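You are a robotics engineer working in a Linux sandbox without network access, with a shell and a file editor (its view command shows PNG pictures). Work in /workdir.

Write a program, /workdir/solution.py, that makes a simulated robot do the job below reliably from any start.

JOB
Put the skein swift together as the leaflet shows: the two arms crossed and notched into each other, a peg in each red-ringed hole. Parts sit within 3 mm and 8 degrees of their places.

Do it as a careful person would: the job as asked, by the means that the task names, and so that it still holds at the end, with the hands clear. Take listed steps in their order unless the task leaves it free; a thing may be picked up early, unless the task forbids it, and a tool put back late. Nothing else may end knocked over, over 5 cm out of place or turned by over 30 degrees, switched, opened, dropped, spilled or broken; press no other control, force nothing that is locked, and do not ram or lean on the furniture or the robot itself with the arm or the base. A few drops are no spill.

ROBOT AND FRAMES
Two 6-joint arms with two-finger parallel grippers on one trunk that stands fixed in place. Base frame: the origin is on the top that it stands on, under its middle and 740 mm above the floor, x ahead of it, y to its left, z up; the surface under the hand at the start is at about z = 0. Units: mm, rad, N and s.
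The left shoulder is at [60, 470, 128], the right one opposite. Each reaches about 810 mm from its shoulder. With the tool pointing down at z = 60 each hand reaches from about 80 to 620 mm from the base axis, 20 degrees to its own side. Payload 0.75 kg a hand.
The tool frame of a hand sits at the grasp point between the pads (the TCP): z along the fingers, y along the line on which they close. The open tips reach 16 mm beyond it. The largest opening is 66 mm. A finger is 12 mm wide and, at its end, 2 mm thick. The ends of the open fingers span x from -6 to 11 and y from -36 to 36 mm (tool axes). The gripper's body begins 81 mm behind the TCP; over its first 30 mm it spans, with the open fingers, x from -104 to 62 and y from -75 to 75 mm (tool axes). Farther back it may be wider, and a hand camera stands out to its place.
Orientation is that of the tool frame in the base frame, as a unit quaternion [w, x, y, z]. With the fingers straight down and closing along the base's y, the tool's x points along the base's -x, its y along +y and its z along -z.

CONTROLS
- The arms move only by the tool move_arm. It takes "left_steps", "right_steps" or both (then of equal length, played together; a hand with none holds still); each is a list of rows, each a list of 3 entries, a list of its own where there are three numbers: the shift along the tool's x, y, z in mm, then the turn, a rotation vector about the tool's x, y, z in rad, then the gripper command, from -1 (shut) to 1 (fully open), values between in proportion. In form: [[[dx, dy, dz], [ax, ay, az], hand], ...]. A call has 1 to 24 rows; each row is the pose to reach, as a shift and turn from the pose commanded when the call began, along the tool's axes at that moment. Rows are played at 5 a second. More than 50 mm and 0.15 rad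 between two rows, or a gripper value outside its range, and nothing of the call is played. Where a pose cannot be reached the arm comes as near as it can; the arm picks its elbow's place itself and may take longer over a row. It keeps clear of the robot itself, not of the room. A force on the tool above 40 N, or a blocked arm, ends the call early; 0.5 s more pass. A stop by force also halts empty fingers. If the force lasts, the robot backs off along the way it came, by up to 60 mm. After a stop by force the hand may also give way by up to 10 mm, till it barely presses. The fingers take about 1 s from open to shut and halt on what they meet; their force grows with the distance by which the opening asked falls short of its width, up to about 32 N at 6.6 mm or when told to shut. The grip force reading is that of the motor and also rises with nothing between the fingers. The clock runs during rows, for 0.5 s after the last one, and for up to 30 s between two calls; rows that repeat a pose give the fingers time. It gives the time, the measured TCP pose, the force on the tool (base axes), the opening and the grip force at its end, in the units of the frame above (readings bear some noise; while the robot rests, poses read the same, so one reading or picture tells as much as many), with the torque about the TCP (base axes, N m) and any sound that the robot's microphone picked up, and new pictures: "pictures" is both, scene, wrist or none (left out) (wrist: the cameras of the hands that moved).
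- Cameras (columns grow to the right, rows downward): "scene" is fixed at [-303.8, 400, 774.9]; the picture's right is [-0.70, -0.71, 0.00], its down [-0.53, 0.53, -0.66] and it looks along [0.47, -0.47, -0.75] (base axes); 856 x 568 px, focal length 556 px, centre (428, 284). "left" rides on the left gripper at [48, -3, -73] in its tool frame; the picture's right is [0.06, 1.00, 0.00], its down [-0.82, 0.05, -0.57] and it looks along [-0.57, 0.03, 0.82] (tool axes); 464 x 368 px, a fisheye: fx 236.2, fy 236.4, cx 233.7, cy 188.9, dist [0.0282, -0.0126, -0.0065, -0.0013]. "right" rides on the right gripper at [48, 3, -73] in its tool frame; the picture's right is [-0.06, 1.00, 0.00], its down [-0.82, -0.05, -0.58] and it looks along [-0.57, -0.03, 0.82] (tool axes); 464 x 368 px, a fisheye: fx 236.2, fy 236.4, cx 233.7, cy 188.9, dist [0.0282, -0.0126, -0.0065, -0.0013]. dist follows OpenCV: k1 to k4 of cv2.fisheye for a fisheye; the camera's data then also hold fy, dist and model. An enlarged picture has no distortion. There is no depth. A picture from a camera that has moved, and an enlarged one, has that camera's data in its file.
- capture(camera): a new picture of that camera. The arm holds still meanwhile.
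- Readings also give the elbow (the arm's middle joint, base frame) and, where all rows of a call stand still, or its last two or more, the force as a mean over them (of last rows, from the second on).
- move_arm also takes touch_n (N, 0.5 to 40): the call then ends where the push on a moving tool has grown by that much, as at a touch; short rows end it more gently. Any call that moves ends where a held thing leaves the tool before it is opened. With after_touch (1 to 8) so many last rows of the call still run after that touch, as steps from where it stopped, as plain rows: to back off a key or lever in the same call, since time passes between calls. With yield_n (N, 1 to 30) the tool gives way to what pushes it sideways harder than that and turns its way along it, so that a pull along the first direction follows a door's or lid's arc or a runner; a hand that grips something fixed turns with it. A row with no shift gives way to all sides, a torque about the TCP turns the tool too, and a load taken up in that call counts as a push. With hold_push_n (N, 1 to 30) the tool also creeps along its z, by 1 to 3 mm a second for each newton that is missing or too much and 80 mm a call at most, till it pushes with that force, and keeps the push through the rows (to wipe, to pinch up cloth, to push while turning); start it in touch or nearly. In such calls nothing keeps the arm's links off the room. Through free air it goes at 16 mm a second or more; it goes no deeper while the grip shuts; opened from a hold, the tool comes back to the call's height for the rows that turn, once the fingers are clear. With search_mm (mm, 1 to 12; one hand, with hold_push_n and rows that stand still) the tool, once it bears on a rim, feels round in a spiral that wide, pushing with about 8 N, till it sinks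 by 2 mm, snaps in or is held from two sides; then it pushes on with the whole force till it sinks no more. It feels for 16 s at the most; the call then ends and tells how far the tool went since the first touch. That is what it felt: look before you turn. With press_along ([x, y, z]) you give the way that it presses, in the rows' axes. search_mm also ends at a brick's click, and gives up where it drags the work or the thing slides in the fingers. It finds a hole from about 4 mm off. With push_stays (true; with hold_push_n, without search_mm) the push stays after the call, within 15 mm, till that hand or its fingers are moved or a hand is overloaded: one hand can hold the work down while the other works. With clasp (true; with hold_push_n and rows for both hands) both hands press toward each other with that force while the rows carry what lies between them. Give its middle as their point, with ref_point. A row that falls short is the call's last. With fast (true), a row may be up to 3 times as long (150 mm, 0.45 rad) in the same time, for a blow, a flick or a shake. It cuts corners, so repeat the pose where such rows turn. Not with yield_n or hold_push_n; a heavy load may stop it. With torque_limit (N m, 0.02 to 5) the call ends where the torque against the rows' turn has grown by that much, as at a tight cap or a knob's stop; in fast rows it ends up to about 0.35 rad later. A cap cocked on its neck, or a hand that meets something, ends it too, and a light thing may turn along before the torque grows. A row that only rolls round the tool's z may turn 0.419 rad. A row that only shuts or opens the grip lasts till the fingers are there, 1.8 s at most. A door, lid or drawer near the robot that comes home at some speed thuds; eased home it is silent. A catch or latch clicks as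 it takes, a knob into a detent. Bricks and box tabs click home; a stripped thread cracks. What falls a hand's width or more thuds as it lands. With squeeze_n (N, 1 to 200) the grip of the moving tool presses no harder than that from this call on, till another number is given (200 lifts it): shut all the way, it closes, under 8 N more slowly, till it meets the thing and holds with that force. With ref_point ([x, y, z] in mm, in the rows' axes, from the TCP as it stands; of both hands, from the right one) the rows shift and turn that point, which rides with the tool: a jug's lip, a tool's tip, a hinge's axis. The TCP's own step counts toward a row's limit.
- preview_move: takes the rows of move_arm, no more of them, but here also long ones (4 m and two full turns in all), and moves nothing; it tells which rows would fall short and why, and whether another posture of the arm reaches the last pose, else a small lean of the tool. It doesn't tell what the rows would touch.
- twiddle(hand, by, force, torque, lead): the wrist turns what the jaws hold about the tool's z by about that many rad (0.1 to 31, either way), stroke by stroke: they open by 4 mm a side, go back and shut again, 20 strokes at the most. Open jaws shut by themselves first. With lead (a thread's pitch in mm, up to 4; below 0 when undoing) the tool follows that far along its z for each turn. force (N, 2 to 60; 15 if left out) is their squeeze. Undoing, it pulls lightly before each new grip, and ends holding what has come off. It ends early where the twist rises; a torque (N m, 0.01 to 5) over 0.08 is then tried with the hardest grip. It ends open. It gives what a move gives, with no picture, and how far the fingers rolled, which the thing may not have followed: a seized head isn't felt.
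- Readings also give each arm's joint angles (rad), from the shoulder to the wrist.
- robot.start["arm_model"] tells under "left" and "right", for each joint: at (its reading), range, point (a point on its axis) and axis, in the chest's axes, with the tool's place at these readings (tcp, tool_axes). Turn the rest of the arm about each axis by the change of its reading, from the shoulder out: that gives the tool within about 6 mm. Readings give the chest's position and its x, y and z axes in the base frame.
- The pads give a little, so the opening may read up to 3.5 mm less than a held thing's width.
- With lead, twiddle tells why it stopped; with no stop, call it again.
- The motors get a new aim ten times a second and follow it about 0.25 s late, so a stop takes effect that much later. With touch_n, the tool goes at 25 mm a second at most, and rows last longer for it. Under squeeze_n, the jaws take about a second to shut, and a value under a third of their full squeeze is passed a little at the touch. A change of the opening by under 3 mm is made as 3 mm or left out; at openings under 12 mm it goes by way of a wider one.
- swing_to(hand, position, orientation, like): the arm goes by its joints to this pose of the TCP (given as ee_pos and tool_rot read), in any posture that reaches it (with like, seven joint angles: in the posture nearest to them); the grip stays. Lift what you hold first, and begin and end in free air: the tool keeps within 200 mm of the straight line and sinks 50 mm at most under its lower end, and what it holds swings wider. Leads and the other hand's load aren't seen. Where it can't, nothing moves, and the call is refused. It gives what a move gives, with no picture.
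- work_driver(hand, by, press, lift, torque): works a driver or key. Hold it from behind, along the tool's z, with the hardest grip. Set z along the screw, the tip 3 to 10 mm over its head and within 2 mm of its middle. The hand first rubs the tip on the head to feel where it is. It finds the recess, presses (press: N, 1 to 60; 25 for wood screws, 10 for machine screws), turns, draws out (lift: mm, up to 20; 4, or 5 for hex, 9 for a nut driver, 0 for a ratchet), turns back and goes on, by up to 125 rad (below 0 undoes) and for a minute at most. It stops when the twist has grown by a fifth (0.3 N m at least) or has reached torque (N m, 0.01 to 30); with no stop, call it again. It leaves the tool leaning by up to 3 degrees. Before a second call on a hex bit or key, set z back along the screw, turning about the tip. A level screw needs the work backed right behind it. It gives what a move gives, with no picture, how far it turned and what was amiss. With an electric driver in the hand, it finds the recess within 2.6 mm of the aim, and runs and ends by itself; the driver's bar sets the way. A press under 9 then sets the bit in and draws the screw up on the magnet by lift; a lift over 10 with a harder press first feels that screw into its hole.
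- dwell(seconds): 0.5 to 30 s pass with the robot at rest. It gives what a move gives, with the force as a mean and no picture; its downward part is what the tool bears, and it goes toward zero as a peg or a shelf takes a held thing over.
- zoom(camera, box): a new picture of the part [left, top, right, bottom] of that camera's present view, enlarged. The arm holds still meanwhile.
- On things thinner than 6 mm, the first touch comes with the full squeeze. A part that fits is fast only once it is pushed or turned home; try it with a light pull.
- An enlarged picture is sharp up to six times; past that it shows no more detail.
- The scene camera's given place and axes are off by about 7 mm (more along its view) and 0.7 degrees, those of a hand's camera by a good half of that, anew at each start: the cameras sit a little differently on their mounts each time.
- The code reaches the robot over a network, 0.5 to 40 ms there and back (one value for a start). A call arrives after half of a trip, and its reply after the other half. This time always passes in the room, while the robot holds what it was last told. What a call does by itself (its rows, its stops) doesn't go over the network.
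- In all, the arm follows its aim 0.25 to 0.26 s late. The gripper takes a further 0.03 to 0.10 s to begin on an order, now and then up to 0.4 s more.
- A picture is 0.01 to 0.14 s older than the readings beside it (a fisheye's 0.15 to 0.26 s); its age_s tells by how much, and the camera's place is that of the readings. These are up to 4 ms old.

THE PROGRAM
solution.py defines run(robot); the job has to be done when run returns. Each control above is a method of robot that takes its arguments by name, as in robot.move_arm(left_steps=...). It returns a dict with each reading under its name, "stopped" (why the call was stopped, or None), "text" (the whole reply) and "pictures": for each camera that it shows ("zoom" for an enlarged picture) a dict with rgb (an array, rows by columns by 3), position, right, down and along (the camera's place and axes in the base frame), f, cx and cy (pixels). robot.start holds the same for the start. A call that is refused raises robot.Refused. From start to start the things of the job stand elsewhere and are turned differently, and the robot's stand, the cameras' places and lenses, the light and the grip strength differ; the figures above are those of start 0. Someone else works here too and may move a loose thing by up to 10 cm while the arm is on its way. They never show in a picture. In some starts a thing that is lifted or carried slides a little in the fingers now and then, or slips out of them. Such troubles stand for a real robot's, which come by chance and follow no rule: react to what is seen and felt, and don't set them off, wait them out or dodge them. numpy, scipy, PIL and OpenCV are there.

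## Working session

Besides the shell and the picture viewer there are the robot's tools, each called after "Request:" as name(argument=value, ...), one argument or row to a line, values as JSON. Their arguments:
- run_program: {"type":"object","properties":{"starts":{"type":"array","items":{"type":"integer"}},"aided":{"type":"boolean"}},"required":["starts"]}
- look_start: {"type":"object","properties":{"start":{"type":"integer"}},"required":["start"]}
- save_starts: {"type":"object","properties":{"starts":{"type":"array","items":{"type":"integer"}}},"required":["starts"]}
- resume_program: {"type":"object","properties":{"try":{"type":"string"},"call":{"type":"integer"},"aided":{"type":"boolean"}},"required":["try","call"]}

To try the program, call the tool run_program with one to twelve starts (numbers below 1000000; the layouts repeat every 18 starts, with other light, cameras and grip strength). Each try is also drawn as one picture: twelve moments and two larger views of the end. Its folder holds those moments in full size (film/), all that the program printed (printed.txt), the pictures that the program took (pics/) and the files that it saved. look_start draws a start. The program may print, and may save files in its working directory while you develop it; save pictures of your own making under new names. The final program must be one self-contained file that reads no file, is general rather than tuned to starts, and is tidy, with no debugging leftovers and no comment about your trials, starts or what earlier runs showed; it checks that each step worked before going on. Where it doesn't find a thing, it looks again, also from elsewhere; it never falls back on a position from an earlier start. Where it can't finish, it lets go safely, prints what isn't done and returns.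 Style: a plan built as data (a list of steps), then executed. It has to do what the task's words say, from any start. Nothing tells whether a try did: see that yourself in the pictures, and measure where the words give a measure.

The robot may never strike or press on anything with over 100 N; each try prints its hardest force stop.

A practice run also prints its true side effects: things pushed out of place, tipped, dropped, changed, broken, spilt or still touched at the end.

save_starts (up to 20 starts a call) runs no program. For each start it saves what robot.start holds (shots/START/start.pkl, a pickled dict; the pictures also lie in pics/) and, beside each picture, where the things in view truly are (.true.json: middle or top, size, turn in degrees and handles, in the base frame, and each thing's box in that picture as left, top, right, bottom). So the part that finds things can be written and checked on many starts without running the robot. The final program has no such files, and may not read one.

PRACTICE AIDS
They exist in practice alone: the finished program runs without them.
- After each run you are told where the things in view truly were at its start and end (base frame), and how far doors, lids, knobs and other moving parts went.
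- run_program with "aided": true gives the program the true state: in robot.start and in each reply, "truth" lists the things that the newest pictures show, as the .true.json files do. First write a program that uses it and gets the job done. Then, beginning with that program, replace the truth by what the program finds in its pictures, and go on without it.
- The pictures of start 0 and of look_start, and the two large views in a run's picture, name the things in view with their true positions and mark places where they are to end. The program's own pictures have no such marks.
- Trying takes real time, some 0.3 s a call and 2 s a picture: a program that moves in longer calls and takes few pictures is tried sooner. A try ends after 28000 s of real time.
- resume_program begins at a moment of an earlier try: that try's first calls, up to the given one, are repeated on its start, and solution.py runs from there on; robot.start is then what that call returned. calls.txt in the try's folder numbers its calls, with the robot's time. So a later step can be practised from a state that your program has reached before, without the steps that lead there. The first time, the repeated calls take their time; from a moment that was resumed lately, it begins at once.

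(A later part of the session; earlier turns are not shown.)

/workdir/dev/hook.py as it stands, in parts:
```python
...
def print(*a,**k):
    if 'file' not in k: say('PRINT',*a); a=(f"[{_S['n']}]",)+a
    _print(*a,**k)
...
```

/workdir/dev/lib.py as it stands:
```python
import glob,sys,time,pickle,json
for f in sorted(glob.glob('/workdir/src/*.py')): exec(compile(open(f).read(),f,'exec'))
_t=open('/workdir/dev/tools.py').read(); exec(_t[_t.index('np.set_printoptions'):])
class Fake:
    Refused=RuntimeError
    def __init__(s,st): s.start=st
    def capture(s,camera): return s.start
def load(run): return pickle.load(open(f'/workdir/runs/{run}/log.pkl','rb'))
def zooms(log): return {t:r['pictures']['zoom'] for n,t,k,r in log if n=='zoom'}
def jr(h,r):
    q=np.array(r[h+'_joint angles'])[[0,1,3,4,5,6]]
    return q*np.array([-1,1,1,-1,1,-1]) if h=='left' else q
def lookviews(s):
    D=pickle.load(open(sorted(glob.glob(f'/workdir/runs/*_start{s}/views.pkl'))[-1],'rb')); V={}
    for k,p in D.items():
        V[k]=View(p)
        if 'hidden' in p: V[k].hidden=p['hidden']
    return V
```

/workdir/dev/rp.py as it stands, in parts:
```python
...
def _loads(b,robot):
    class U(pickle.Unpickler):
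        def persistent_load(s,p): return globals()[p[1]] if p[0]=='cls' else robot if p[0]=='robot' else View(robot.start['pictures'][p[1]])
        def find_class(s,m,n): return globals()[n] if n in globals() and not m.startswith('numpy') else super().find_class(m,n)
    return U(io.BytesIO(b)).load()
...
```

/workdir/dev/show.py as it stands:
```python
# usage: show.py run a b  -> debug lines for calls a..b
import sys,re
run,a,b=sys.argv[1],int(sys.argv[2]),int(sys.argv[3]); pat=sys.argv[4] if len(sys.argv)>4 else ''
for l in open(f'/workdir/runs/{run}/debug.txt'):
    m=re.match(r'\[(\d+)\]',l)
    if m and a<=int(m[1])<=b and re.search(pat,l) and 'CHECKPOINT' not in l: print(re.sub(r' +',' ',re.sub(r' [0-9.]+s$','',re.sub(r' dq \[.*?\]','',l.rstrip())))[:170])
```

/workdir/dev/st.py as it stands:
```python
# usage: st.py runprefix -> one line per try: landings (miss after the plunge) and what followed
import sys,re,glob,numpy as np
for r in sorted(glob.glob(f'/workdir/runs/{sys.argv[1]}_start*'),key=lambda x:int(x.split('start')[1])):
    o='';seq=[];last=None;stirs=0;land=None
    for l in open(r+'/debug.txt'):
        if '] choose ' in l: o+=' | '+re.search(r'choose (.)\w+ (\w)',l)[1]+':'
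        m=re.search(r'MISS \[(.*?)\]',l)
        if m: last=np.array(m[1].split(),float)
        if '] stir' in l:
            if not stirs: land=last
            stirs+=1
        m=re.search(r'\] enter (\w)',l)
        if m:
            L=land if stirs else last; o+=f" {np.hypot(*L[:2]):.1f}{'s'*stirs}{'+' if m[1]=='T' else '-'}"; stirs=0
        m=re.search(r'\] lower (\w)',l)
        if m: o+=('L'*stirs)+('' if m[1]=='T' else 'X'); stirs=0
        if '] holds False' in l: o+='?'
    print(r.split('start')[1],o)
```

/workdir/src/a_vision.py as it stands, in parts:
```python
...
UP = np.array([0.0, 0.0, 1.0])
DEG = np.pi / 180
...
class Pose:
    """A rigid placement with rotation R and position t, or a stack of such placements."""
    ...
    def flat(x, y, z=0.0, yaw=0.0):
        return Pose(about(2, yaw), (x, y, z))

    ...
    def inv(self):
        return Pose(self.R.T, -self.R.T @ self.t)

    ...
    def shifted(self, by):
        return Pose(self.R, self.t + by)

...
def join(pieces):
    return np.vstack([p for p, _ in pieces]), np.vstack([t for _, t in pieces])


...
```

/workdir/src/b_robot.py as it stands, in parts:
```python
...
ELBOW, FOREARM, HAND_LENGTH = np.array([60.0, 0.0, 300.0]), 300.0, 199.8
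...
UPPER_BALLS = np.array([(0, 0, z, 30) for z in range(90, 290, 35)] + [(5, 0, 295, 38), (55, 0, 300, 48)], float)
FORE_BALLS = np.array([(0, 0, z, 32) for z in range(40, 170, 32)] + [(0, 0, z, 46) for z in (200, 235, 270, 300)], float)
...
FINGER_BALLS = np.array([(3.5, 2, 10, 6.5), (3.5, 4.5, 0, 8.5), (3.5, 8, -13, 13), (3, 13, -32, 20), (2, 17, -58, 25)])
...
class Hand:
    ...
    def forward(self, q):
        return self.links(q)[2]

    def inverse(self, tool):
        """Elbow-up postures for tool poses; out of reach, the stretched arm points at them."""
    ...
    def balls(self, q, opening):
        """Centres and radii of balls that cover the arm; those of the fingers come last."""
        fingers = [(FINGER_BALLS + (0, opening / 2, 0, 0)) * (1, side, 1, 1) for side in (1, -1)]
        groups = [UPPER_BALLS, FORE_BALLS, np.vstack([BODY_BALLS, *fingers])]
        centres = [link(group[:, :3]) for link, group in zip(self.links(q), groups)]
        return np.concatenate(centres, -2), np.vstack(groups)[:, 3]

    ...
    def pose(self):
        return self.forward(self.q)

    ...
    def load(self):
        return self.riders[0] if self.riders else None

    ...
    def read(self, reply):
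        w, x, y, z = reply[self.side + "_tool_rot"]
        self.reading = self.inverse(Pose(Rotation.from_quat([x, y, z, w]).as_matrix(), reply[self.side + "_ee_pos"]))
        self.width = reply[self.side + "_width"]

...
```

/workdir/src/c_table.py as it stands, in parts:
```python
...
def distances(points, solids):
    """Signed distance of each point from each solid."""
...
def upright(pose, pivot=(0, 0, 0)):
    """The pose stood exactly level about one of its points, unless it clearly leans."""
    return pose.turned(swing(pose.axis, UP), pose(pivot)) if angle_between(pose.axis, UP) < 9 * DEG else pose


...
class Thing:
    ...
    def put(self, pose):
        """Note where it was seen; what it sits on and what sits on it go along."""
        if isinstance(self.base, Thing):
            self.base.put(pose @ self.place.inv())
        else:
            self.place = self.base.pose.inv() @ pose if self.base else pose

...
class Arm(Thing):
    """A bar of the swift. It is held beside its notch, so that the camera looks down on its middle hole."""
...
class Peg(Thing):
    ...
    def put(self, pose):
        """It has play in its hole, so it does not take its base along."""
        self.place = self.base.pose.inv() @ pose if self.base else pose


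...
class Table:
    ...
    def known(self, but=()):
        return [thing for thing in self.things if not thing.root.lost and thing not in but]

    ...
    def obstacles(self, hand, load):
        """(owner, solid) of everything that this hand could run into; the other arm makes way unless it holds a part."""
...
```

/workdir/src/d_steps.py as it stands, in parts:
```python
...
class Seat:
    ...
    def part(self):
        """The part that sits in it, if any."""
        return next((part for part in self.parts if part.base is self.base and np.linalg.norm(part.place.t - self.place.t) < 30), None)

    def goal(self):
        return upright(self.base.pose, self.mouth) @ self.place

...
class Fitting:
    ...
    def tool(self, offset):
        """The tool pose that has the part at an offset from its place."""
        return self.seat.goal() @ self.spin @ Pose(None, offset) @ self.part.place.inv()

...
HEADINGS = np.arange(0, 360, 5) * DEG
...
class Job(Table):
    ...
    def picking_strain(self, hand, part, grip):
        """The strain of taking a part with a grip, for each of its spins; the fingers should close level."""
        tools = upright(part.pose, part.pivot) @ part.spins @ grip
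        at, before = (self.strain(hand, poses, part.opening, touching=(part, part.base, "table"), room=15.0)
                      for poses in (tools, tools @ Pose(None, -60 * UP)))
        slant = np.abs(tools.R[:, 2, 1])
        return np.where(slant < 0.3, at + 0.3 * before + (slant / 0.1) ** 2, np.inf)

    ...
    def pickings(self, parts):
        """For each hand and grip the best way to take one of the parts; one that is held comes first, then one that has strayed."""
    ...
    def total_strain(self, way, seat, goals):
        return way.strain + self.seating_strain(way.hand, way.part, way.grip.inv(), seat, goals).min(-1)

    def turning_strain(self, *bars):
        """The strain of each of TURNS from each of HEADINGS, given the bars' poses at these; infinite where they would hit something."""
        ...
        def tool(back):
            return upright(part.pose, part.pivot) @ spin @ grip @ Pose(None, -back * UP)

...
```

View /workdir/v/a.png

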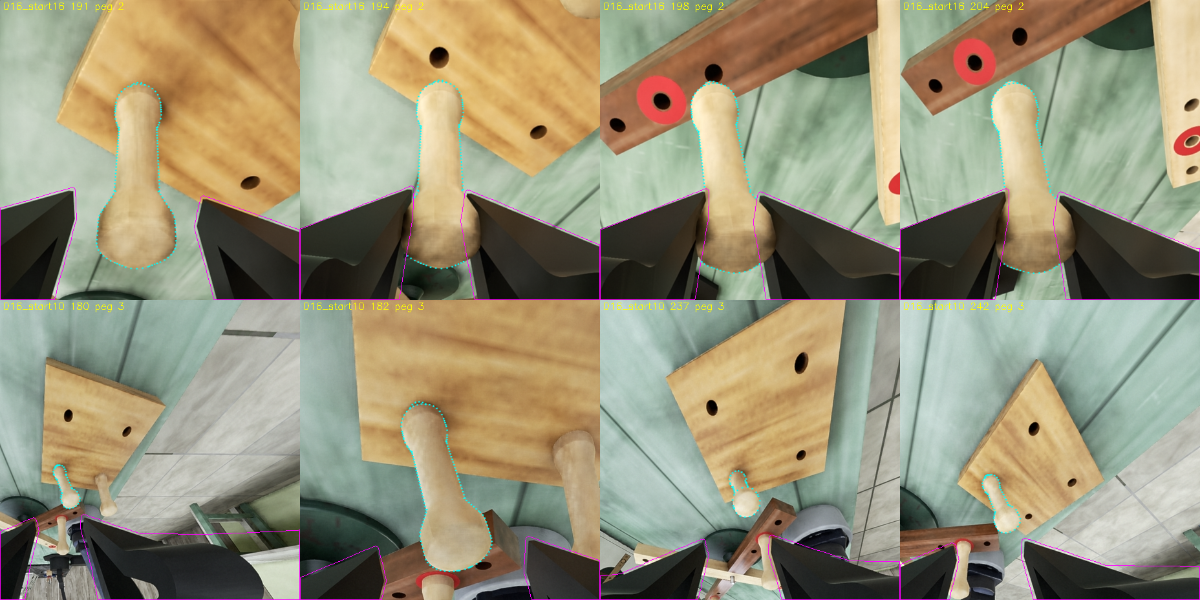

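Request:
run_program(
  starts=[31,35,26,28,34,23],
)

```text
start 31: the program ran to its end; ended at 470 s after 301 calls; force stops 0; side effects: none; picture: runs/021_start31/film.png
truly, at the start (base frame, mm): swift foot middle [413.0, 12.0, 38.0], turned 65.0 degrees; dark arm middle [320.0, -216.0, 10.0], turned 177.0 degrees; pale arm middle [381.0, -354.0, 10.0], turned 161.0 degrees; swift peg middle [474.0, 168.0, 54.0], turned 94.0 degrees; swift peg middle [405.0, 163.0, 54.0], turned 94.0 degrees; swift peg middle [471.0, 227.0, 54.0], turned 94.0 degrees; swift peg middle [401.0, 223.0, 54.0], turned 94.0 degrees; swift leaflet middle [184.0, 86.0, 133.0], turned 91.0 degrees; peg block middle [438.0, 195.0, 12.0], turned 94.0 degrees
truly, at the end (base frame, mm): swift foot middle [413.0, 12.0, 38.0], turned 65.0 degrees; dark arm middle [414.0, 12.0, 52.0], turned 144.0 degrees; pale arm middle [414.0, 12.0, 52.0], turned 53.0 degrees; swift peg middle [506.0, -56.0, 92.0], turned 69.0 degrees; swift peg middle [344.0, -79.0, 92.0], turned 67.0 degrees; swift peg middle [321.0, 80.0, 92.0], turned 70.0 degrees; swift peg middle [483.0, 104.0, 91.0], turned 99.0 degrees
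[301] The swift is put together.
[301] robot time 469.8 cpu 60

start 35: the program ran to its end; ended at 165 s after 76 calls; force stops 0; side effects: none; picture: runs/021_start35/film.png
truly, at the start (base frame, mm): swift foot middle [434.0, 39.0, 38.0], turned 114.0 degrees; dark arm middle [441.0, -215.0, 10.0], turned -162.0 degrees; pale arm middle [424.0, -327.0, 10.0], turned -174.0 degrees; swift peg middle [432.0, 205.0, 54.0], turned 97.0 degrees; swift peg middle [362.0, 197.0, 54.0], turned 97.0 degrees; swift peg middle [425.0, 265.0, 54.0], turned 97.0 degrees; swift peg middle [355.0, 257.0, 54.0], turned 97.0 degrees; swift leaflet middle [185.0, 91.0, 133.0], turned 83.0 degrees; peg block middle [394.0, 231.0, 12.0], turned 97.0 degrees
truly, at the end (base frame, mm): swift foot middle [434.0, 39.0, 38.0], turned 114.0 degrees; dark arm middle [435.0, 39.0, 52.0], turned -151.0 degrees; pale arm middle [424.0, -327.0, 10.0], turned -174.0 degrees; swift peg middle [432.0, 205.0, 54.0], turned 97.0 degrees; swift peg middle [362.0, 197.0, 54.0], turned 97.0 degrees; swift peg middle [425.0, 265.0, 54.0], turned 97.0 degrees; swift peg middle [355.0, 257.0, 54.0], turned 97.0 degrees; peg block middle [394.0, 231.0, 12.0], turned 97.0 degrees
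[57] notch the pale arm into the dark one: no hand can turn the cross
[60] notch the pale arm into the dark one: no hand can turn the cross
[63] notch the pale arm into the dark one: no hand can turn the cross
[65] notch the pale arm into the dark one: no hand can turn the cross
[66] notch the pale arm into the dark one: no hand can turn the cross
[67] notch the pale arm into the dark one: no hand can turn the cross
[68] notch the pale arm into the dark one: no hand can turn the cross
[69] notch the pale arm into the dark one: no hand can turn the cross
[70] notch the pale arm into the dark one: no hand can turn the cross
[71] notch the pale arm into the dark one: no hand can turn the cross
[72] notch the pale arm into the dark one: no hand can turn the cross
[73] notch the pale arm into the dark one: no hand can turn the cross
[76] Not done: notch the pale arm into the dark one; put peg 1 of 4 in a red-ringed hole; put peg 2 of 4 in a red-ringed hole; put peg 3 of 4 in a red-ringed hole; put peg 4 of 4 in a red-ringed hole; look over the swift
[76] robot time 165.2 cpu 42

start 26: the program ran to its end; ended at 206 s after 90 calls; force stops 0; side effects: none; picture: runs/021_start26/film.png
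truly, at the start (base frame, mm): swift foot middle [136.0, -85.0, 38.0], turned -100.0 degrees; dark arm middle [148.0, 203.0, 10.0], turned -1.0 degrees; pale arm middle [150.0, 275.0, 10.0], turned 7.0 degrees; swift peg middle [65.0, -239.0, 54.0], turned -96.0 degrees; swift peg middle [135.0, -246.0, 54.0], turned -96.0 degrees; swift peg middle [59.0, -299.0, 54.0], turned -96.0 degrees; swift peg middle [129.0, -306.0, 54.0], turned -96.0 degrees; swift leaflet middle [403.0, -84.0, 133.0], turned -70.0 degrees; peg block middle [97.0, -272.0, 12.0], turned -96.0 degrees
truly, at the end (base frame, mm): swift foot middle [136.0, -85.0, 38.0], turned -100.0 degrees; dark arm middle [137.0, -84.0, 52.0], turned 115.0 degrees; pale arm middle [150.0, 275.0, 10.0], turned 7.0 degrees; swift peg middle [65.0, -239.0, 54.0], turned -96.0 degrees; swift peg middle [135.0, -246.0, 54.0], turned -96.0 degrees; swift peg middle [59.0, -299.0, 54.0], turned -96.0 degrees; swift peg middle [129.0, -306.0, 54.0], turned -96.0 degrees
[30] put the dark arm on the foot's pin: the dark arm was lost from sight
[70] notch the pale arm into the dark one: no hand can fetch the part and bring it to its place
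[73] notch the pale arm into the dark one: no hand can fetch the part and bring it to its place
[76] notch the pale arm into the dark one: no hand can fetch the part and bring it to its place
[78] notch the pale arm into the dark one: no hand can fetch the part and bring it to its place
[79] notch the pale arm into the dark one: no hand can fetch the part and bring it to its place
[80] notch the pale arm into the dark one: no hand can fetch the part and bring it to its place
[81] notch the pale arm into the dark one: no hand can fetch the part and bring it to its place
[82] notch the pale arm into the dark one: no hand can fetch the part and bring it to its place
[83] notch the pale arm into the dark one: no hand can fetch the part and bring it to its place
[84] notch the pale arm into the dark one: no hand can fetch the part and bring it to its place
[85] notch the pale arm into the dark one: no hand can fetch the part and bring it to its place
[86] notch the pale arm into the dark one: no hand can fetch the part and bring it to its place
[90] Not done: notch the pale arm into the dark one; put peg 1 of 4 in a red-ringed hole; put peg 2 of 4 in a red-ringed hole; put peg 3 of 4 in a red-ringed hole; put peg 4 of 4 in a red-ringed hole; look over the swift
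[90] robot time 205.6 cpu 67

start 28: the program ran to its end; ended at 384 s after 256 calls; force stops 0; side effects: none; picture: runs/021_start28/film.png
truly, at the start (base frame, mm): swift foot middle [155.0, -14.0, 38.0], turned -104.0 degrees; dark arm middle [135.0, 230.0, 10.0], turned 15.0 degrees; pale arm middle [198.0, 328.0, 10.0], turned 4.0 degrees; swift peg middle [-3.0, -140.0, 54.0], turned -101.0 degrees; swift peg middle [65.0, -153.0, 54.0], turned -101.0 degrees; swift peg middle [-15.0, -199.0, 54.0], turned -101.0 degrees; swift peg middle [54.0, -212.0, 54.0], turned -101.0 degrees; swift leaflet middle [424.0, 3.0, 133.0], turned -94.0 degrees; peg block middle [25.0, -176.0, 12.0], turned -101.0 degrees
truly, at the end (base frame, mm): swift foot middle [155.0, -14.0, 38.0], turned -104.0 degrees; dark arm middle [155.0, -14.0, 52.0], turned 34.0 degrees; pale arm middle [155.0, -15.0, 52.0], turned -56.0 degrees; swift peg middle [91.0, 81.0, 92.0], turned -70.0 degrees; swift peg middle [250.0, 50.0, 92.0], turned -131.0 degrees; swift peg middle [59.0, -79.0, 92.0], turned -116.0 degrees; swift peg middle [219.0, -111.0, 91.0], turned -135.0 degrees
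[256] The swift is put together.
[256] robot time 384.2 cpu 63

start 34: the program ran to its end; ended at 416 s after 271 calls; force stops 0; side effects: none; picture: runs/021_start34/film.png
truly, at the start (base frame, mm): swift foot middle [186.0, -46.0, 38.0], turned 61.0 degrees; dark arm middle [87.0, -194.0, 10.0], turned 179.0 degrees; pale arm middle [74.0, -308.0, 10.0], turned -165.0 degrees; swift peg middle [203.0, 209.0, 54.0], turned 73.0 degrees; swift peg middle [136.0, 230.0, 54.0], turned 73.0 degrees; swift peg middle [221.0, 267.0, 54.0], turned 73.0 degrees; swift peg middle [154.0, 287.0, 54.0], turned 73.0 degrees; peg block middle [178.0, 248.0, 12.0], turned 73.0 degrees
truly, at the end (base frame, mm): swift foot middle [186.0, -46.0, 38.0], turned 61.0 degrees; dark arm middle [186.0, -46.0, 52.0], turned -147.0 degrees; pale arm middle [186.0, -46.0, 52.0], turned -57.0 degrees; swift peg middle [282.0, 17.0, 92.0], turned 80.0 degrees; swift peg middle [90.0, -110.0, 92.0], turned 61.0 degrees; swift peg middle [124.0, 50.0, 92.0], turned 52.0 degrees; swift peg middle [249.0, -143.0, 91.0], turned -179.0 degrees; peg block middle [179.0, 250.0, 12.0], turned 73.0 degrees
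[71] notch the pale arm into the dark one: stopped in row 7 (right hand): the held thing left the tool; the commanded pose is now the measured one
[271] The swift is put together.
[271] robot time 416.0 cpu 65

start 23: the program ran to its end; ended at 396 s after 254 calls; force stops 0; side effects: none; picture: runs/021_start23/film.png
truly, at the start (base frame, mm): swift foot middle [166.0, -55.0, 38.0], turned -107.0 degrees; dark arm middle [257.0, 132.0, 10.0], turned -4.0 degrees; pale arm middle [202.0, 267.0, 10.0], turned -11.0 degrees; swift peg middle [49.0, -201.0, 54.0], turned -119.0 degrees; swift peg middle [110.0, -234.0, 54.0], turned -119.0 degrees; swift peg middle [20.0, -253.0, 54.0], turned -119.0 degrees; swift peg middle [82.0, -287.0, 54.0], turned -119.0 degrees; swift leaflet middle [412.0, -163.0, 133.0], turned -103.0 degrees; peg block middle [65.0, -244.0, 12.0], turned -119.0 degrees
truly, at the end (base frame, mm): swift foot middle [166.0, -55.0, 38.0], turned -107.0 degrees; dark arm middle [166.0, -55.0, 52.0], turned -57.0 degrees; pale arm middle [166.0, -55.0, 52.0], turned 33.0 degrees; swift peg middle [69.0, -118.0, 91.0], turned -115.0 degrees; swift peg middle [229.0, -151.0, 92.0], turned -136.0 degrees; swift peg middle [262.0, 8.0, 92.0], turned 171.0 degrees; swift peg middle [103.0, 41.0, 92.0], turned -13.0 degrees; swift leaflet middle [412.0, -163.0, 133.0], turned -103.0 degrees
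[26] put the dark arm on the foot's pin: the dark arm was lost from sight
[254] The swift is put together.
[254] robot time 396.4 cpu 66
```

```bash
cd /workdir && python3 dev/st.py 021; for s in 35 26; do grep -E "best_turn|survey|choose |turn_cross|seek|PRINT" runs/021_start$s/debug.txt | head -9 | cut -c1-200; done; python3 dev/show.py 021_start26 22 36 | cut -c1-150;  python3 dev/show.py 021_start23 20 32 | cut -c1-150
```

```text
23  | l: | l: 0.4+ | l: 1.1+ | r: 0.7+ | r: 2.0ss+ | r: 1.1+ | r: 0.7+
26  | l: | l: 0.4+
28  | l: 1.5+ | l: 0.6s+ | r: 1.1+ | r: 0.6ss+ | r: 1.1+ | r: 1.1+
31  | r: 0.8+ | r: 0.2+ | l: 1.0+ | l: 0.5+ | l: 0.7s+ | l: 0.7+?
34  | r: 0.5+ | r: | r: 0.3s+ | l: 1.2s+ | l: 0.8+ | l: 0.8+ | l: 0.3+
35  | r: 1.2+
[23] survey foot[435.7  38.9]-1 dark arm[ 442.2 -215.5]17 pale arm[ 426.2 -327.7]5 peg block[394.5 226.9]96 leaflet[184.8  89.2]82 9.2s
[23] best_turn -150 from -1 2.2s
[23] choose right dark arm seat 0 pick -9.2 total -8.2 lean -25 0.0s
[57] best_turn -50 from -151 1.9s
[57] PRINT notch the pale arm into the dark one: no hand can turn the cross
[60] best_turn -50 from -151 1.9s
[60] PRINT notch the pale arm into the dark one: no hand can turn the cross
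[63] best_turn -50 from -151 1.9s
[63] PRINT notch the pale arm into the dark one: no hand can turn the cross
[24] survey foot[138.3 -84.1]-1 dark arm[149.3 202.5]-1 pale arm[151.5 273. ]6 peg block[  98.2 -267.2]84 leaflet[402.1 -80.8]-70 9.2s
[24] best_turn 115 from -1 3.7s
[24] choose left dark arm seat 0 pick -8.9 total -8.3 lean 25 0.0s
[30] PRINT put the dark arm on the foot's pin: the dark arm was lost from sight
[35] seek dark arm True 0.7s
[35] best_turn -180 from 114 3.7s
[35] choose left dark arm seat 0 pick -9.3 total -7.6 lean -12 0.0s
[70] best_turn 0 from 114 3.5s
[70] PRINT notch the pale arm into the dark one: no hand can fetch the part and bring it to its place
[23] move left tcp [150.6 -40.5 124.1] err [ 3.2 2.1 -10.4] F [-1.8, 10.0, -2.4] w 66.0
[24] learn [-0.3 -0.2 -0.1 -0.4 -1.8 -1.7] [-0.4 -0.1 -0.1 -0.6 0.5 0.8] [ 6.1 11.2]
[24] spot foot ok s0.88 n185 e0.54 [139.6 -83.9 -0.2] yaw-1.1 ax[ 0.3 -0.1] d[ 1.8 0.2 -0.2]
[24] survey foot[138.3 -84.1]-1 dark arm[149.3 202.5]-1 pale arm[151.5 273. ]6 peg block[ 98.2 -267.2]84 leaflet[402.1 -80.8]-70
[24] best_turn 115 from -1
[24] choose left dark arm seat 0 pick -8.9 total -8.3 lean 25
[24] route left 1 -> [-1.6 -0.1 2.3 0.5 1. -1.8]
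[25] move left tcp [151.9 205.3 83.9] err [ 2.8 2.8 -1.6] F [0.6, -7.1, -2.0] w 48.0
[26] learn [-0.3 -0.1 -0.1 -0.4 -1.9 -1.8] [-0.5 -0.1 -0.1 -0.6 0.5 0.9] [ 7.9 11.3]
[26] spot dark arm ok s0.95 n281 e0.58 [155.1 205.2 0.9] yaw-1.7 ax[-0.1 -0.4] d[5.8 2.7 0.9]
[26] track dark arm ok s0.95 n281 e0.58 [155.1 205.2 0.9] yaw-1.7 ax[-0.1 -0.3] d[ 0. -0. -0.]
[27] move left tcp [176.7 207.6 40.7] err [ 2.4 3.1 -4.1] F [-0.7, -2.0, 4.8] w 48.0
[28] move left tcp [176.9 204.6 43.7] err [ 2.6 0.1 -1.1] F [1.3, -0.3, -6.6] w 48.0
[29] move left tcp [176.1 203.5 45.8] err [ 1.7 -0.1 0.4] F [0.4, -4.6, -3.4] w 48.0
[30] track5 dark arm FAIL s0.32 n478 e0.68 
[30] PRINT put the dark arm on the foot's pin: the dark arm was lost from sight
[31] grip left (48.0,) width 48.0
[32] move left tcp [176.9 205.7 66.5] err [ 0.9 2.3 -1.3] F [0.6, -1.2, -7.4] w 48.0
[33] move left tcp [176.5 207.8 87.9] err [-0.4 2.2 -0.6] F [0.7, 1.5, -6.2] w 48.0
[34] search dark arm FAIL 
[35] search dark arm ok s0.96 n249 e8.33 [102.3 204. 0. ] yaw0.3 ax[ 1.4 -0.2] d[-52.8 -1.2 -0.9]
[35] seek dark arm True
[35] best_turn -180 from 114
[35] choose left dark arm seat 0 pick -9.3 total -7.6 lean -12
[35] route left 1 -> [-1.1 -0.1 2.2 -0.2 1.2 -1. ]
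[36] move left tcp [152. 205. 87.6] err [-0.6 0.8 -1.5] F [-3.9, 5.8, -1.9] w 48.0
[21] move left tcp [169.4 -19.6 138.8] err [-1. 0.2 -1.3] F [-3.9, 9.3, -2.4] w 65.9
[22] learn [-0. 0.1 -0.1 -0.5 -1.1 -2.2] [ 0.5 0.3 -0. -3.5 0.3 -2.3] [19.4 -2.4]
[22] spot foot ok s0.82 n176 e0.61 [168. -55.8 -0.3] yaw-1.9 ax[0.4 0.2] d[-1. 2.1 -0.3]
[22] survey foot[168.8 -57.2]-2 dark arm[258. 126.5]176 pale arm[204.3 259.7]169 peg block[ 70.6 -243.5]-119 leaflet[ 410.7 -164. ]-103
[22] best_turn -55 from -2
[22] choose left dark arm seat 0 pick -9.8 total -9.1 lean -12
[22] route left 1 -> [-0.9 0.4 1.5 -0.2 1.4 -0.8]
[23] move left tcp [307.3 125.1 87.8] err [-0.5 1.6 -1.3] F [-6.9, 8.3, -1.3] w 48.0
[24] learn [-0.1 0.1 -0.1 -0.5 -1. -2.5] [ 0.6 0.4 -0.1 -3.5 0.3 -2.3] [19.6 -0.7]
[24] spot dark arm ok s0.79 n238 e0.72 [259.7 132.8 -0.7] yaw175.3 ax[ 0.2 -0.6] d[ 1.7 6.2 -0.7]
[24] track dark arm ok s0.78 n238 e0.71 [259.7 132.7 -0.7] yaw175.3 ax[ 0.2 -0.4] d[-0. -0.1 -0. ]
[25] move left tcp [299.2 129.7 42.2] err [-0.7 0.5 -1.1] F [1.6, -0.1, 4.3] w 48.0
[26] track5 dark arm FAIL s0.14 n251 e1.41 
[26] PRINT put the dark arm on the foot's pin: the dark arm was lost from sight
[27] grip left (48.0,) width 48.0
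[28] move left tcp [298. 129.4 63.4] err [-1.2 -0.3 -0.8] F [0.3, -0.9, -6.4] w 48.0
[29] move left tcp [297.2 129.5 84.1] err [-0.8 0.1 -1.4] F [1.7, -0.8, -6.7] w 48.0
[30] learn [-0.1 0.1 -0.1 -0.5 -1. -2.4] [ 0.6 0.3 -0.1 -3.5 0.3 -2.3] [19.5 -0.7]
[30] search dark arm ok s0.87 n279 e0.41 [315.9 106.2 0.3] yaw175.6 ax[-0.1 0.4] d[ 56.2 -26.5 1. ]
[30] seek dark arm True
[30] best_turn -180 from -57
[30] choose left dark arm seat 0 pick -9.6 total -8.9 lean -12
[30] route left 3 -> [-1.1 0.2 1.8 0.2 1. 2. ]
[31] move left tcp [271.7 149.3 143.5] err [ 0.2 1.4 -1.1] F [6.5, -8.9, -0.6] w 48.0
[32] move left tcp [263.9 143.5 143.8] err [-0.7 -0.1 -0.2] F [3.4, -6.8, -1.7] w 48.0
```

```bash
cd /workdir && cat >> dev/rp.py <<'EOF'
def ckpt(run,n):
    st,cks=pickle.load(open(f'/workdir/runs/{run}/ck.pkl','rb')); return _loads(cks[max(k for k in cks if k<=n)],Fake(st))
def row(x): return ' '.join(f"{v:4.1f}" if v<60 else '   -' for v in x)
def outlook(J):
    poses={J.foot:upright(J.foot.pose)@Pose.flat(0,0,0,HEADINGS)}; I=np.arange(-18,19)
    print('    ',' '.join(f"{5*i:4d}" for i in I))
    for seat in J.seats:
        goals=poses[seat.parts[0]]=poses[seat.base]@(seat.part or seat).place
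        if not seat.part: print(f'seat',row(np.min([np.full(72,100.)]+[J.total_strain(w,seat,goals)+10*(w.part.base is None) for w in J.pickings(seat.parts)],0)[I]))
    print('turn',row(J.turning_strain(poses[J.dark])[0][36+I])); print('both',row(J.turning_strain(poses[J.dark],poses[J.pale])[0][36+I]))
EOF
python3 - <<'EOF'
exec(open('/workdir/dev/rp.py').read())
J=ckpt('021_start26',70); print([(t.name,t.pose.t.round(),round(t.pose.yaw/DEG)) for t in J.known(J.pegs)]); outlook(J)
print([(w.hand.side,w.strain) for w in J.pickings([J.pale])])
J=ckpt('021_start26',35); outlook(J)
J=ckpt('021_start35',57); outlook(J); foot=J.foot.pose
for a in range(0,-51,-10):
    J.foot.put(foot@Pose.flat(0,0,0,a*DEG)); print(a,row(np.ravel([J.picking_strain(h,J.dark,g) for h in J.hands for g in Arm.forks])))
EOF
```

```text
[('foot', array([140., -84.,  -0.]), -66), ('dark arm', array([140., -84.,  42.]), 114), ('pale arm', array([151., 273.,   0.]), 6), ('peg block', array([  98., -267.,    0.]), 84), ('leaflet', array([402., -81.,   0.]), -70)]
      -90  -85  -80  -75  -70  -65  -60  -55  -50  -45  -40  -35  -30  -25  -20  -15  -10   -5    0    5   10   15   20   25   30   35   40   45   50   55   60   65   70   75   80   85   90
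seat  1.4  3.8    -    -    -    -    -    -    -    -    -    -    -  6.7  7.9  9.3    -    -    -    -  5.9  4.6  3.2  2.3  7.5    -    -    -  7.2    -    -    -    -    -  3.2  1.5  1.4
seat  0.2  0.2  0.2  0.2  0.2  0.2  0.2  0.2  0.2  0.2  0.2  0.2  0.2  0.2  0.2  0.2  0.2  0.2  0.2  0.2  0.2  0.2  0.2  0.2  0.2  0.2  0.2  0.2  0.2  0.2  0.2  0.2  0.2  0.2  0.2  0.2  0.2
seat  0.2  0.3  0.3  0.3  0.3  0.3  0.3  0.3  0.3  0.3  0.3  0.3  0.3  0.3  0.3  0.4  0.4  0.5  1.0  1.3  3.3  7.4    -    -    -    -    -    -    -  7.6  3.4  0.8  0.3  0.2  0.2  0.2  0.2
seat  0.2  0.2  0.2  0.2  0.2  0.2  0.2  0.2  0.2  0.2  0.2  0.2  0.2  0.2  0.2  0.2  0.2  0.2  0.2  0.3  0.3  0.3  0.3  0.3  0.3  0.3  0.3  0.3  0.3  0.3  0.3  0.3  0.3  0.4  0.4  0.5  1.0
seat  1.0  1.3  3.3  7.4    -    -    -    -    -    -    -  7.6  3.4  0.8  0.3  0.2  0.2  0.2  0.2  0.2  0.2  0.2  0.2  0.2  0.2  0.2  0.2  0.2  0.2  0.2  0.2  0.2  0.2  0.2  0.2  0.2  0.2
turn    -    -    -    -    -    -    -    -    -    -    -    -    -    -    -    -  3.2  3.1  0.0  3.1    -    -    -    -    -    -    -    -    -    -    -    -    -    -    -    -    -
both    -    -    -    -    -    -    -    -    -    -    -    -    -    -    -    -    -    -  0.0    -    -    -    -    -    -    -    -    -    -    -    -    -    -    -    -    -    -
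[('left', np.float64(-9.720996315909373)), ('left', np.float64(-9.856890832715658)), ('left', np.float64(-9.753676712113931)), ('left', np.float64(-9.51185813931431)), ('left', np.float64(-9.154608701846623))]
      -90  -85  -80  -75  -70  -65  -60  -55  -50  -45  -40  -35  -30  -25  -20  -15  -10   -5    0    5   10   15   20   25   30   35   40   45   50   55   60   65   70   75   80   85   90
seat  7.7  6.9  5.9  4.6  3.3  2.3  6.7    -    -    -  7.9    -    -    -    -    -  6.8  4.3  2.4  5.0    -    -    -    -    -    -    -    -    -    -    -  6.9  8.0  9.4  9.1  8.4  7.7
seat  1.8  4.5    -    -    -    -    -    -    -    -    -    -    -  6.2  7.2  8.5  8.4  7.6  6.9  6.2  5.2  4.0  2.8  1.9  7.0    -    -    -  8.3    -    -    -    -    -  4.5  2.2  1.8
seat  0.2  0.2  0.2  0.2  0.2  0.2  0.2  0.2  0.2  0.2  0.2  0.2  0.2  0.2  0.2  0.2  0.2  0.2  0.2  0.2  0.2  0.2  0.2  0.2  0.2  0.2  0.2  0.2  0.2  0.2  0.2  0.2  0.2  0.2  0.2  0.2  0.2
seat  0.2  0.3  0.3  0.3  0.3  0.3  0.3  0.3  0.3  0.3  0.3  0.3  0.3  0.3  0.3  0.4  0.4  0.6  1.0  1.6  4.0  8.6    -    -    -    -    -    -    -  8.2  3.6  1.0  0.3  0.2  0.2  0.2  0.2
seat  0.2  0.2  0.2  0.2  0.2  0.2  0.2  0.2  0.2  0.2  0.2  0.2  0.2  0.2  0.2  0.2  0.2  0.2  0.2  0.3  0.3  0.3  0.3  0.3  0.3  0.3  0.3  0.3  0.3  0.3  0.3  0.3  0.3  0.4  0.4  0.6  1.0
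seat  1.0  1.6  4.0  8.6    -    -    -    -    -    -    -  8.2  3.6  1.0  0.3  0.2  0.2  0.2  0.2  0.2  0.2  0.2  0.2  0.2  0.2  0.2  0.2  0.2  0.2  0.2  0.2  0.2  0.2  0.2  0.2  0.2  0.2
turn    -    -    -    -    -    -    -    -    -    -    -    -    -    -    -    -  3.2  3.1  0.0  3.1    -    -    -    -    -    -    -    -    -    -    -    -    -    -    -    -    -
both    -    -    -    -    -    -    -    -    -    -    -    -    -    -    -    -    -    -  0.0    -    -    -    -    -    -    -    -    -    -    -    -    -    -    -    -    -    -
      -90  -85  -80  -75  -70  -65  -60  -55  -50  -45  -40  -35  -30  -25  -20  -15  -10   -5    0    5   10   15   20   25   30   35   40   45   50   55   60   65   70   75   80   85   90
seat  1.5  1.5  1.7  3.7    -    -    -  3.3  1.6  2.1  6.6    -    -    -    -  8.2    -    -    -    -    -    -    -    -    -    -    -    -    -    -  8.5  6.6  4.8  3.3  2.2  1.6  1.5
seat  8.9  8.8  8.7  8.7  8.7  8.5  8.3  6.1  4.4  3.4  2.9  2.5  2.0  1.8  1.7  1.5  0.9  0.7  0.6  0.5  0.4  0.4  0.3  0.3  0.2  0.2  0.2  0.2  0.1  0.1  0.1  0.1  0.1  0.1  0.1  0.1  0.0
seat  0.0  0.0  0.0  0.0  0.0  0.0  0.1  0.1  0.1  0.1  0.1  0.1  0.1  0.2  0.2  0.2  0.2  0.2  0.3  0.3  0.4  0.4  0.5  0.6  1.5  1.6  1.9  2.9  5.1  7.6  9.4  9.5  9.8  9.7  9.6  9.4  8.9
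seat  0.6  0.5  0.4  0.4  0.3  0.3  0.2  0.2  0.2  0.2  0.1  0.1  0.1  0.1  0.1  0.1  0.1  0.1  0.0  0.0  0.0  0.0  0.0  0.0  0.1  0.1  0.1  0.1  0.1  0.1  0.1  0.2  0.2  0.2  0.2  0.2  0.3
seat  0.3  0.3  0.4  0.4  0.5  0.6  1.5  1.6  1.9  2.9  5.1  7.6  9.4  9.5  9.8  9.7  9.6  9.4  8.9  8.8  8.7  8.7  8.7  8.5  8.3  6.1  4.4  3.4  2.9  2.5  2.0  1.8  1.7  1.5  0.9  0.7  0.6
turn    -  4.4  4.3  4.2  4.1  4.0  4.0  3.9  3.8  3.7  3.6  3.6  3.5  3.4  3.3  3.2  3.2  3.1  0.0  3.1  3.2  3.2  3.3  3.4  3.5  3.6  3.6  3.7  3.8    -    -    -    -    -    -    -    -
both    -    -    -    -    -    -    -    -    -    -    -    -    -    -    -    -    -    -  0.0  3.1  3.2  3.2  3.3  3.4  3.5  3.6  3.6  3.7  3.8    -    -    -    -    -    -    -    -
0    -    -    -    -    -    -    -    -    -    -    -    -    -    -    -    -    -    -  2.1    -  6.4    -    -    -    -    -  2.2    -    -    -    -    -  1.5    -    -    -
-10    -    -    -    -    -    -    -    -    -    -    -    -    -    -    -    -    -    -    -    -    -    -    -    -    -    -  3.4    -    -    -    -    -    -    -    -    -
-20    -    -    -    -    -    -    -    -  5.0    -    -    -    -    -    -    -    -    -    -    -    -    -    -    -    -    -  5.6    -    -    -    -    -    -    -    -    -
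-30    -    -  4.0    -    -    -    -    -  2.8    -    -    -    -    -    -    -    -    -    -    -    -    -    -    -    -    -    -    -    -    -    -    -    -    -    -    -
-40    -    -  1.1    -    -    -    -    -  3.3    -    -    -    -    -    -    -  7.4    -    -    -    -    -    -    -    -    -    -    -    -    -    -    -    -    -    -    -
-50    -    -  1.1    -    -    -    -    -  1.4    -    -    -    -    -    -    -  4.4    -    -    -    -    -    -    -    -    -    -    -    -    -    -    -    -    -    -    -
```

```bash
cd /workdir && cat >> dev/rp.py <<'EOF'
def explain(J,hand,tool,*carry,touching=()):
    q=hand.inverse(tool); wrist=tool.t-HAND_LENGTH*tool.axis-hand.shoulder
    opening,load,hold=(list(carry)+[None,None])[:3]
    c,r=hand.balls(q,opening); tips=len(r)-2*len(FINGER_BALLS)
    if load: c=np.concatenate([c,(hand.forward(q)@hold)(load.balls[:,:3])]); r=np.r_[r,load.balls[:,3]]
    owners,solids=zip(*J.obstacles(hand,load)); g=distances(c,solids)-r[:,None]; g[:len(UPPER_BALLS),owners.index(hand)]=np.inf
    g[tips:,[i for i,o in enumerate(owners) if o in touching]]=np.inf; i,k=np.unravel_index(g.argmin(),g.shape)
    part='upper' if i<len(UPPER_BALLS) else 'fore' if i<len(UPPER_BALLS)+len(FORE_BALLS) else f'body{i-len(UPPER_BALLS)-len(FORE_BALLS)}' if i<tips else 'finger' if i<tips+10 else 'load'
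    return f"span {np.linalg.norm(wrist):.0f} q {q[2:].round(1)} gap {g.min():.0f} {part}-{getattr(owners[k],'name',getattr(owners[k],'side',owners[k]))}"
EOF
python3 - <<'EOF'
exec(open('/workdir/dev/rp.py').read())
J=ckpt('021_start26',70); seat=J.across; p=J.pale; h=J.hands[0]
for (grip,_),lean in zip(p.grasps,(-25,-12,0,12,25)):
  for k in (0,1):
    print(lean,k,[explain(J,h,(seat.goal()@p.spins[k]).shifted(UP*z)@grip,48.,p,grip.inv(),touching=(J.dark,J.foot,J.pale,'table')) for z in (0,49)])
EOF
```

```text
-25 0 ['span 615 q [0.2 0.4 1.9 1.2] gap -3 load-leaflet', 'span 626 q [0.2 0.4 2.  1.3] gap 9 fore-fixture']
-25 1 ['span 552 q [ 1.  -0.4  1.3 -1.5] gap 1 load-leaflet', 'span 564 q [ 0.9 -0.4  1.5 -1.6] gap 24 load-leaflet']
-12 0 ['span 600 q [0.5 0.2 1.7 1.2] gap 1 load-leaflet', 'span 612 q [0.2 0.2 1.9 1.2] gap 21 load-leaflet']
-12 1 ['span 560 q [ 1.  -0.2  1.4 -1.7] gap 1 load-leaflet', 'span 573 q [ 0.9 -0.2  1.5 -1.7] gap 24 load-leaflet']
0 0 ['span 586 q [0.7 0.  1.5 1.2] gap 1 load-leaflet', 'span 599 q [0.5 0.  1.7 1.2] gap 24 load-leaflet']
0 1 ['span 568 q [ 0.9  0.   1.5 -1.8] gap 1 load-leaflet', 'span 582 q [ 0.8  0.   1.6 -1.8] gap 24 load-leaflet']
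12 0 ['span 573 q [ 0.9 -0.2  1.4  1.3] gap 1 load-leaflet', 'span 586 q [ 0.7 -0.2  1.6  1.3] gap 24 load-leaflet']
12 1 ['span 578 q [ 0.8  0.2  1.6 -1.9] gap 1 load-leaflet', 'span 591 q [ 0.6  0.2  1.7 -1.8] gap 24 load-leaflet']
25 0 ['span 560 q [ 1.  -0.4  1.3  1.5] gap 1 load-leaflet', 'span 572 q [ 0.9 -0.4  1.5  1.4] gap 24 load-leaflet']
25 1 ['span 589 q [ 0.7  0.4  1.7 -1.9] gap 1 load-leaflet', 'span 601 q [ 0.5  0.4  1.9 -1.8] gap 24 load-leaflet']
```

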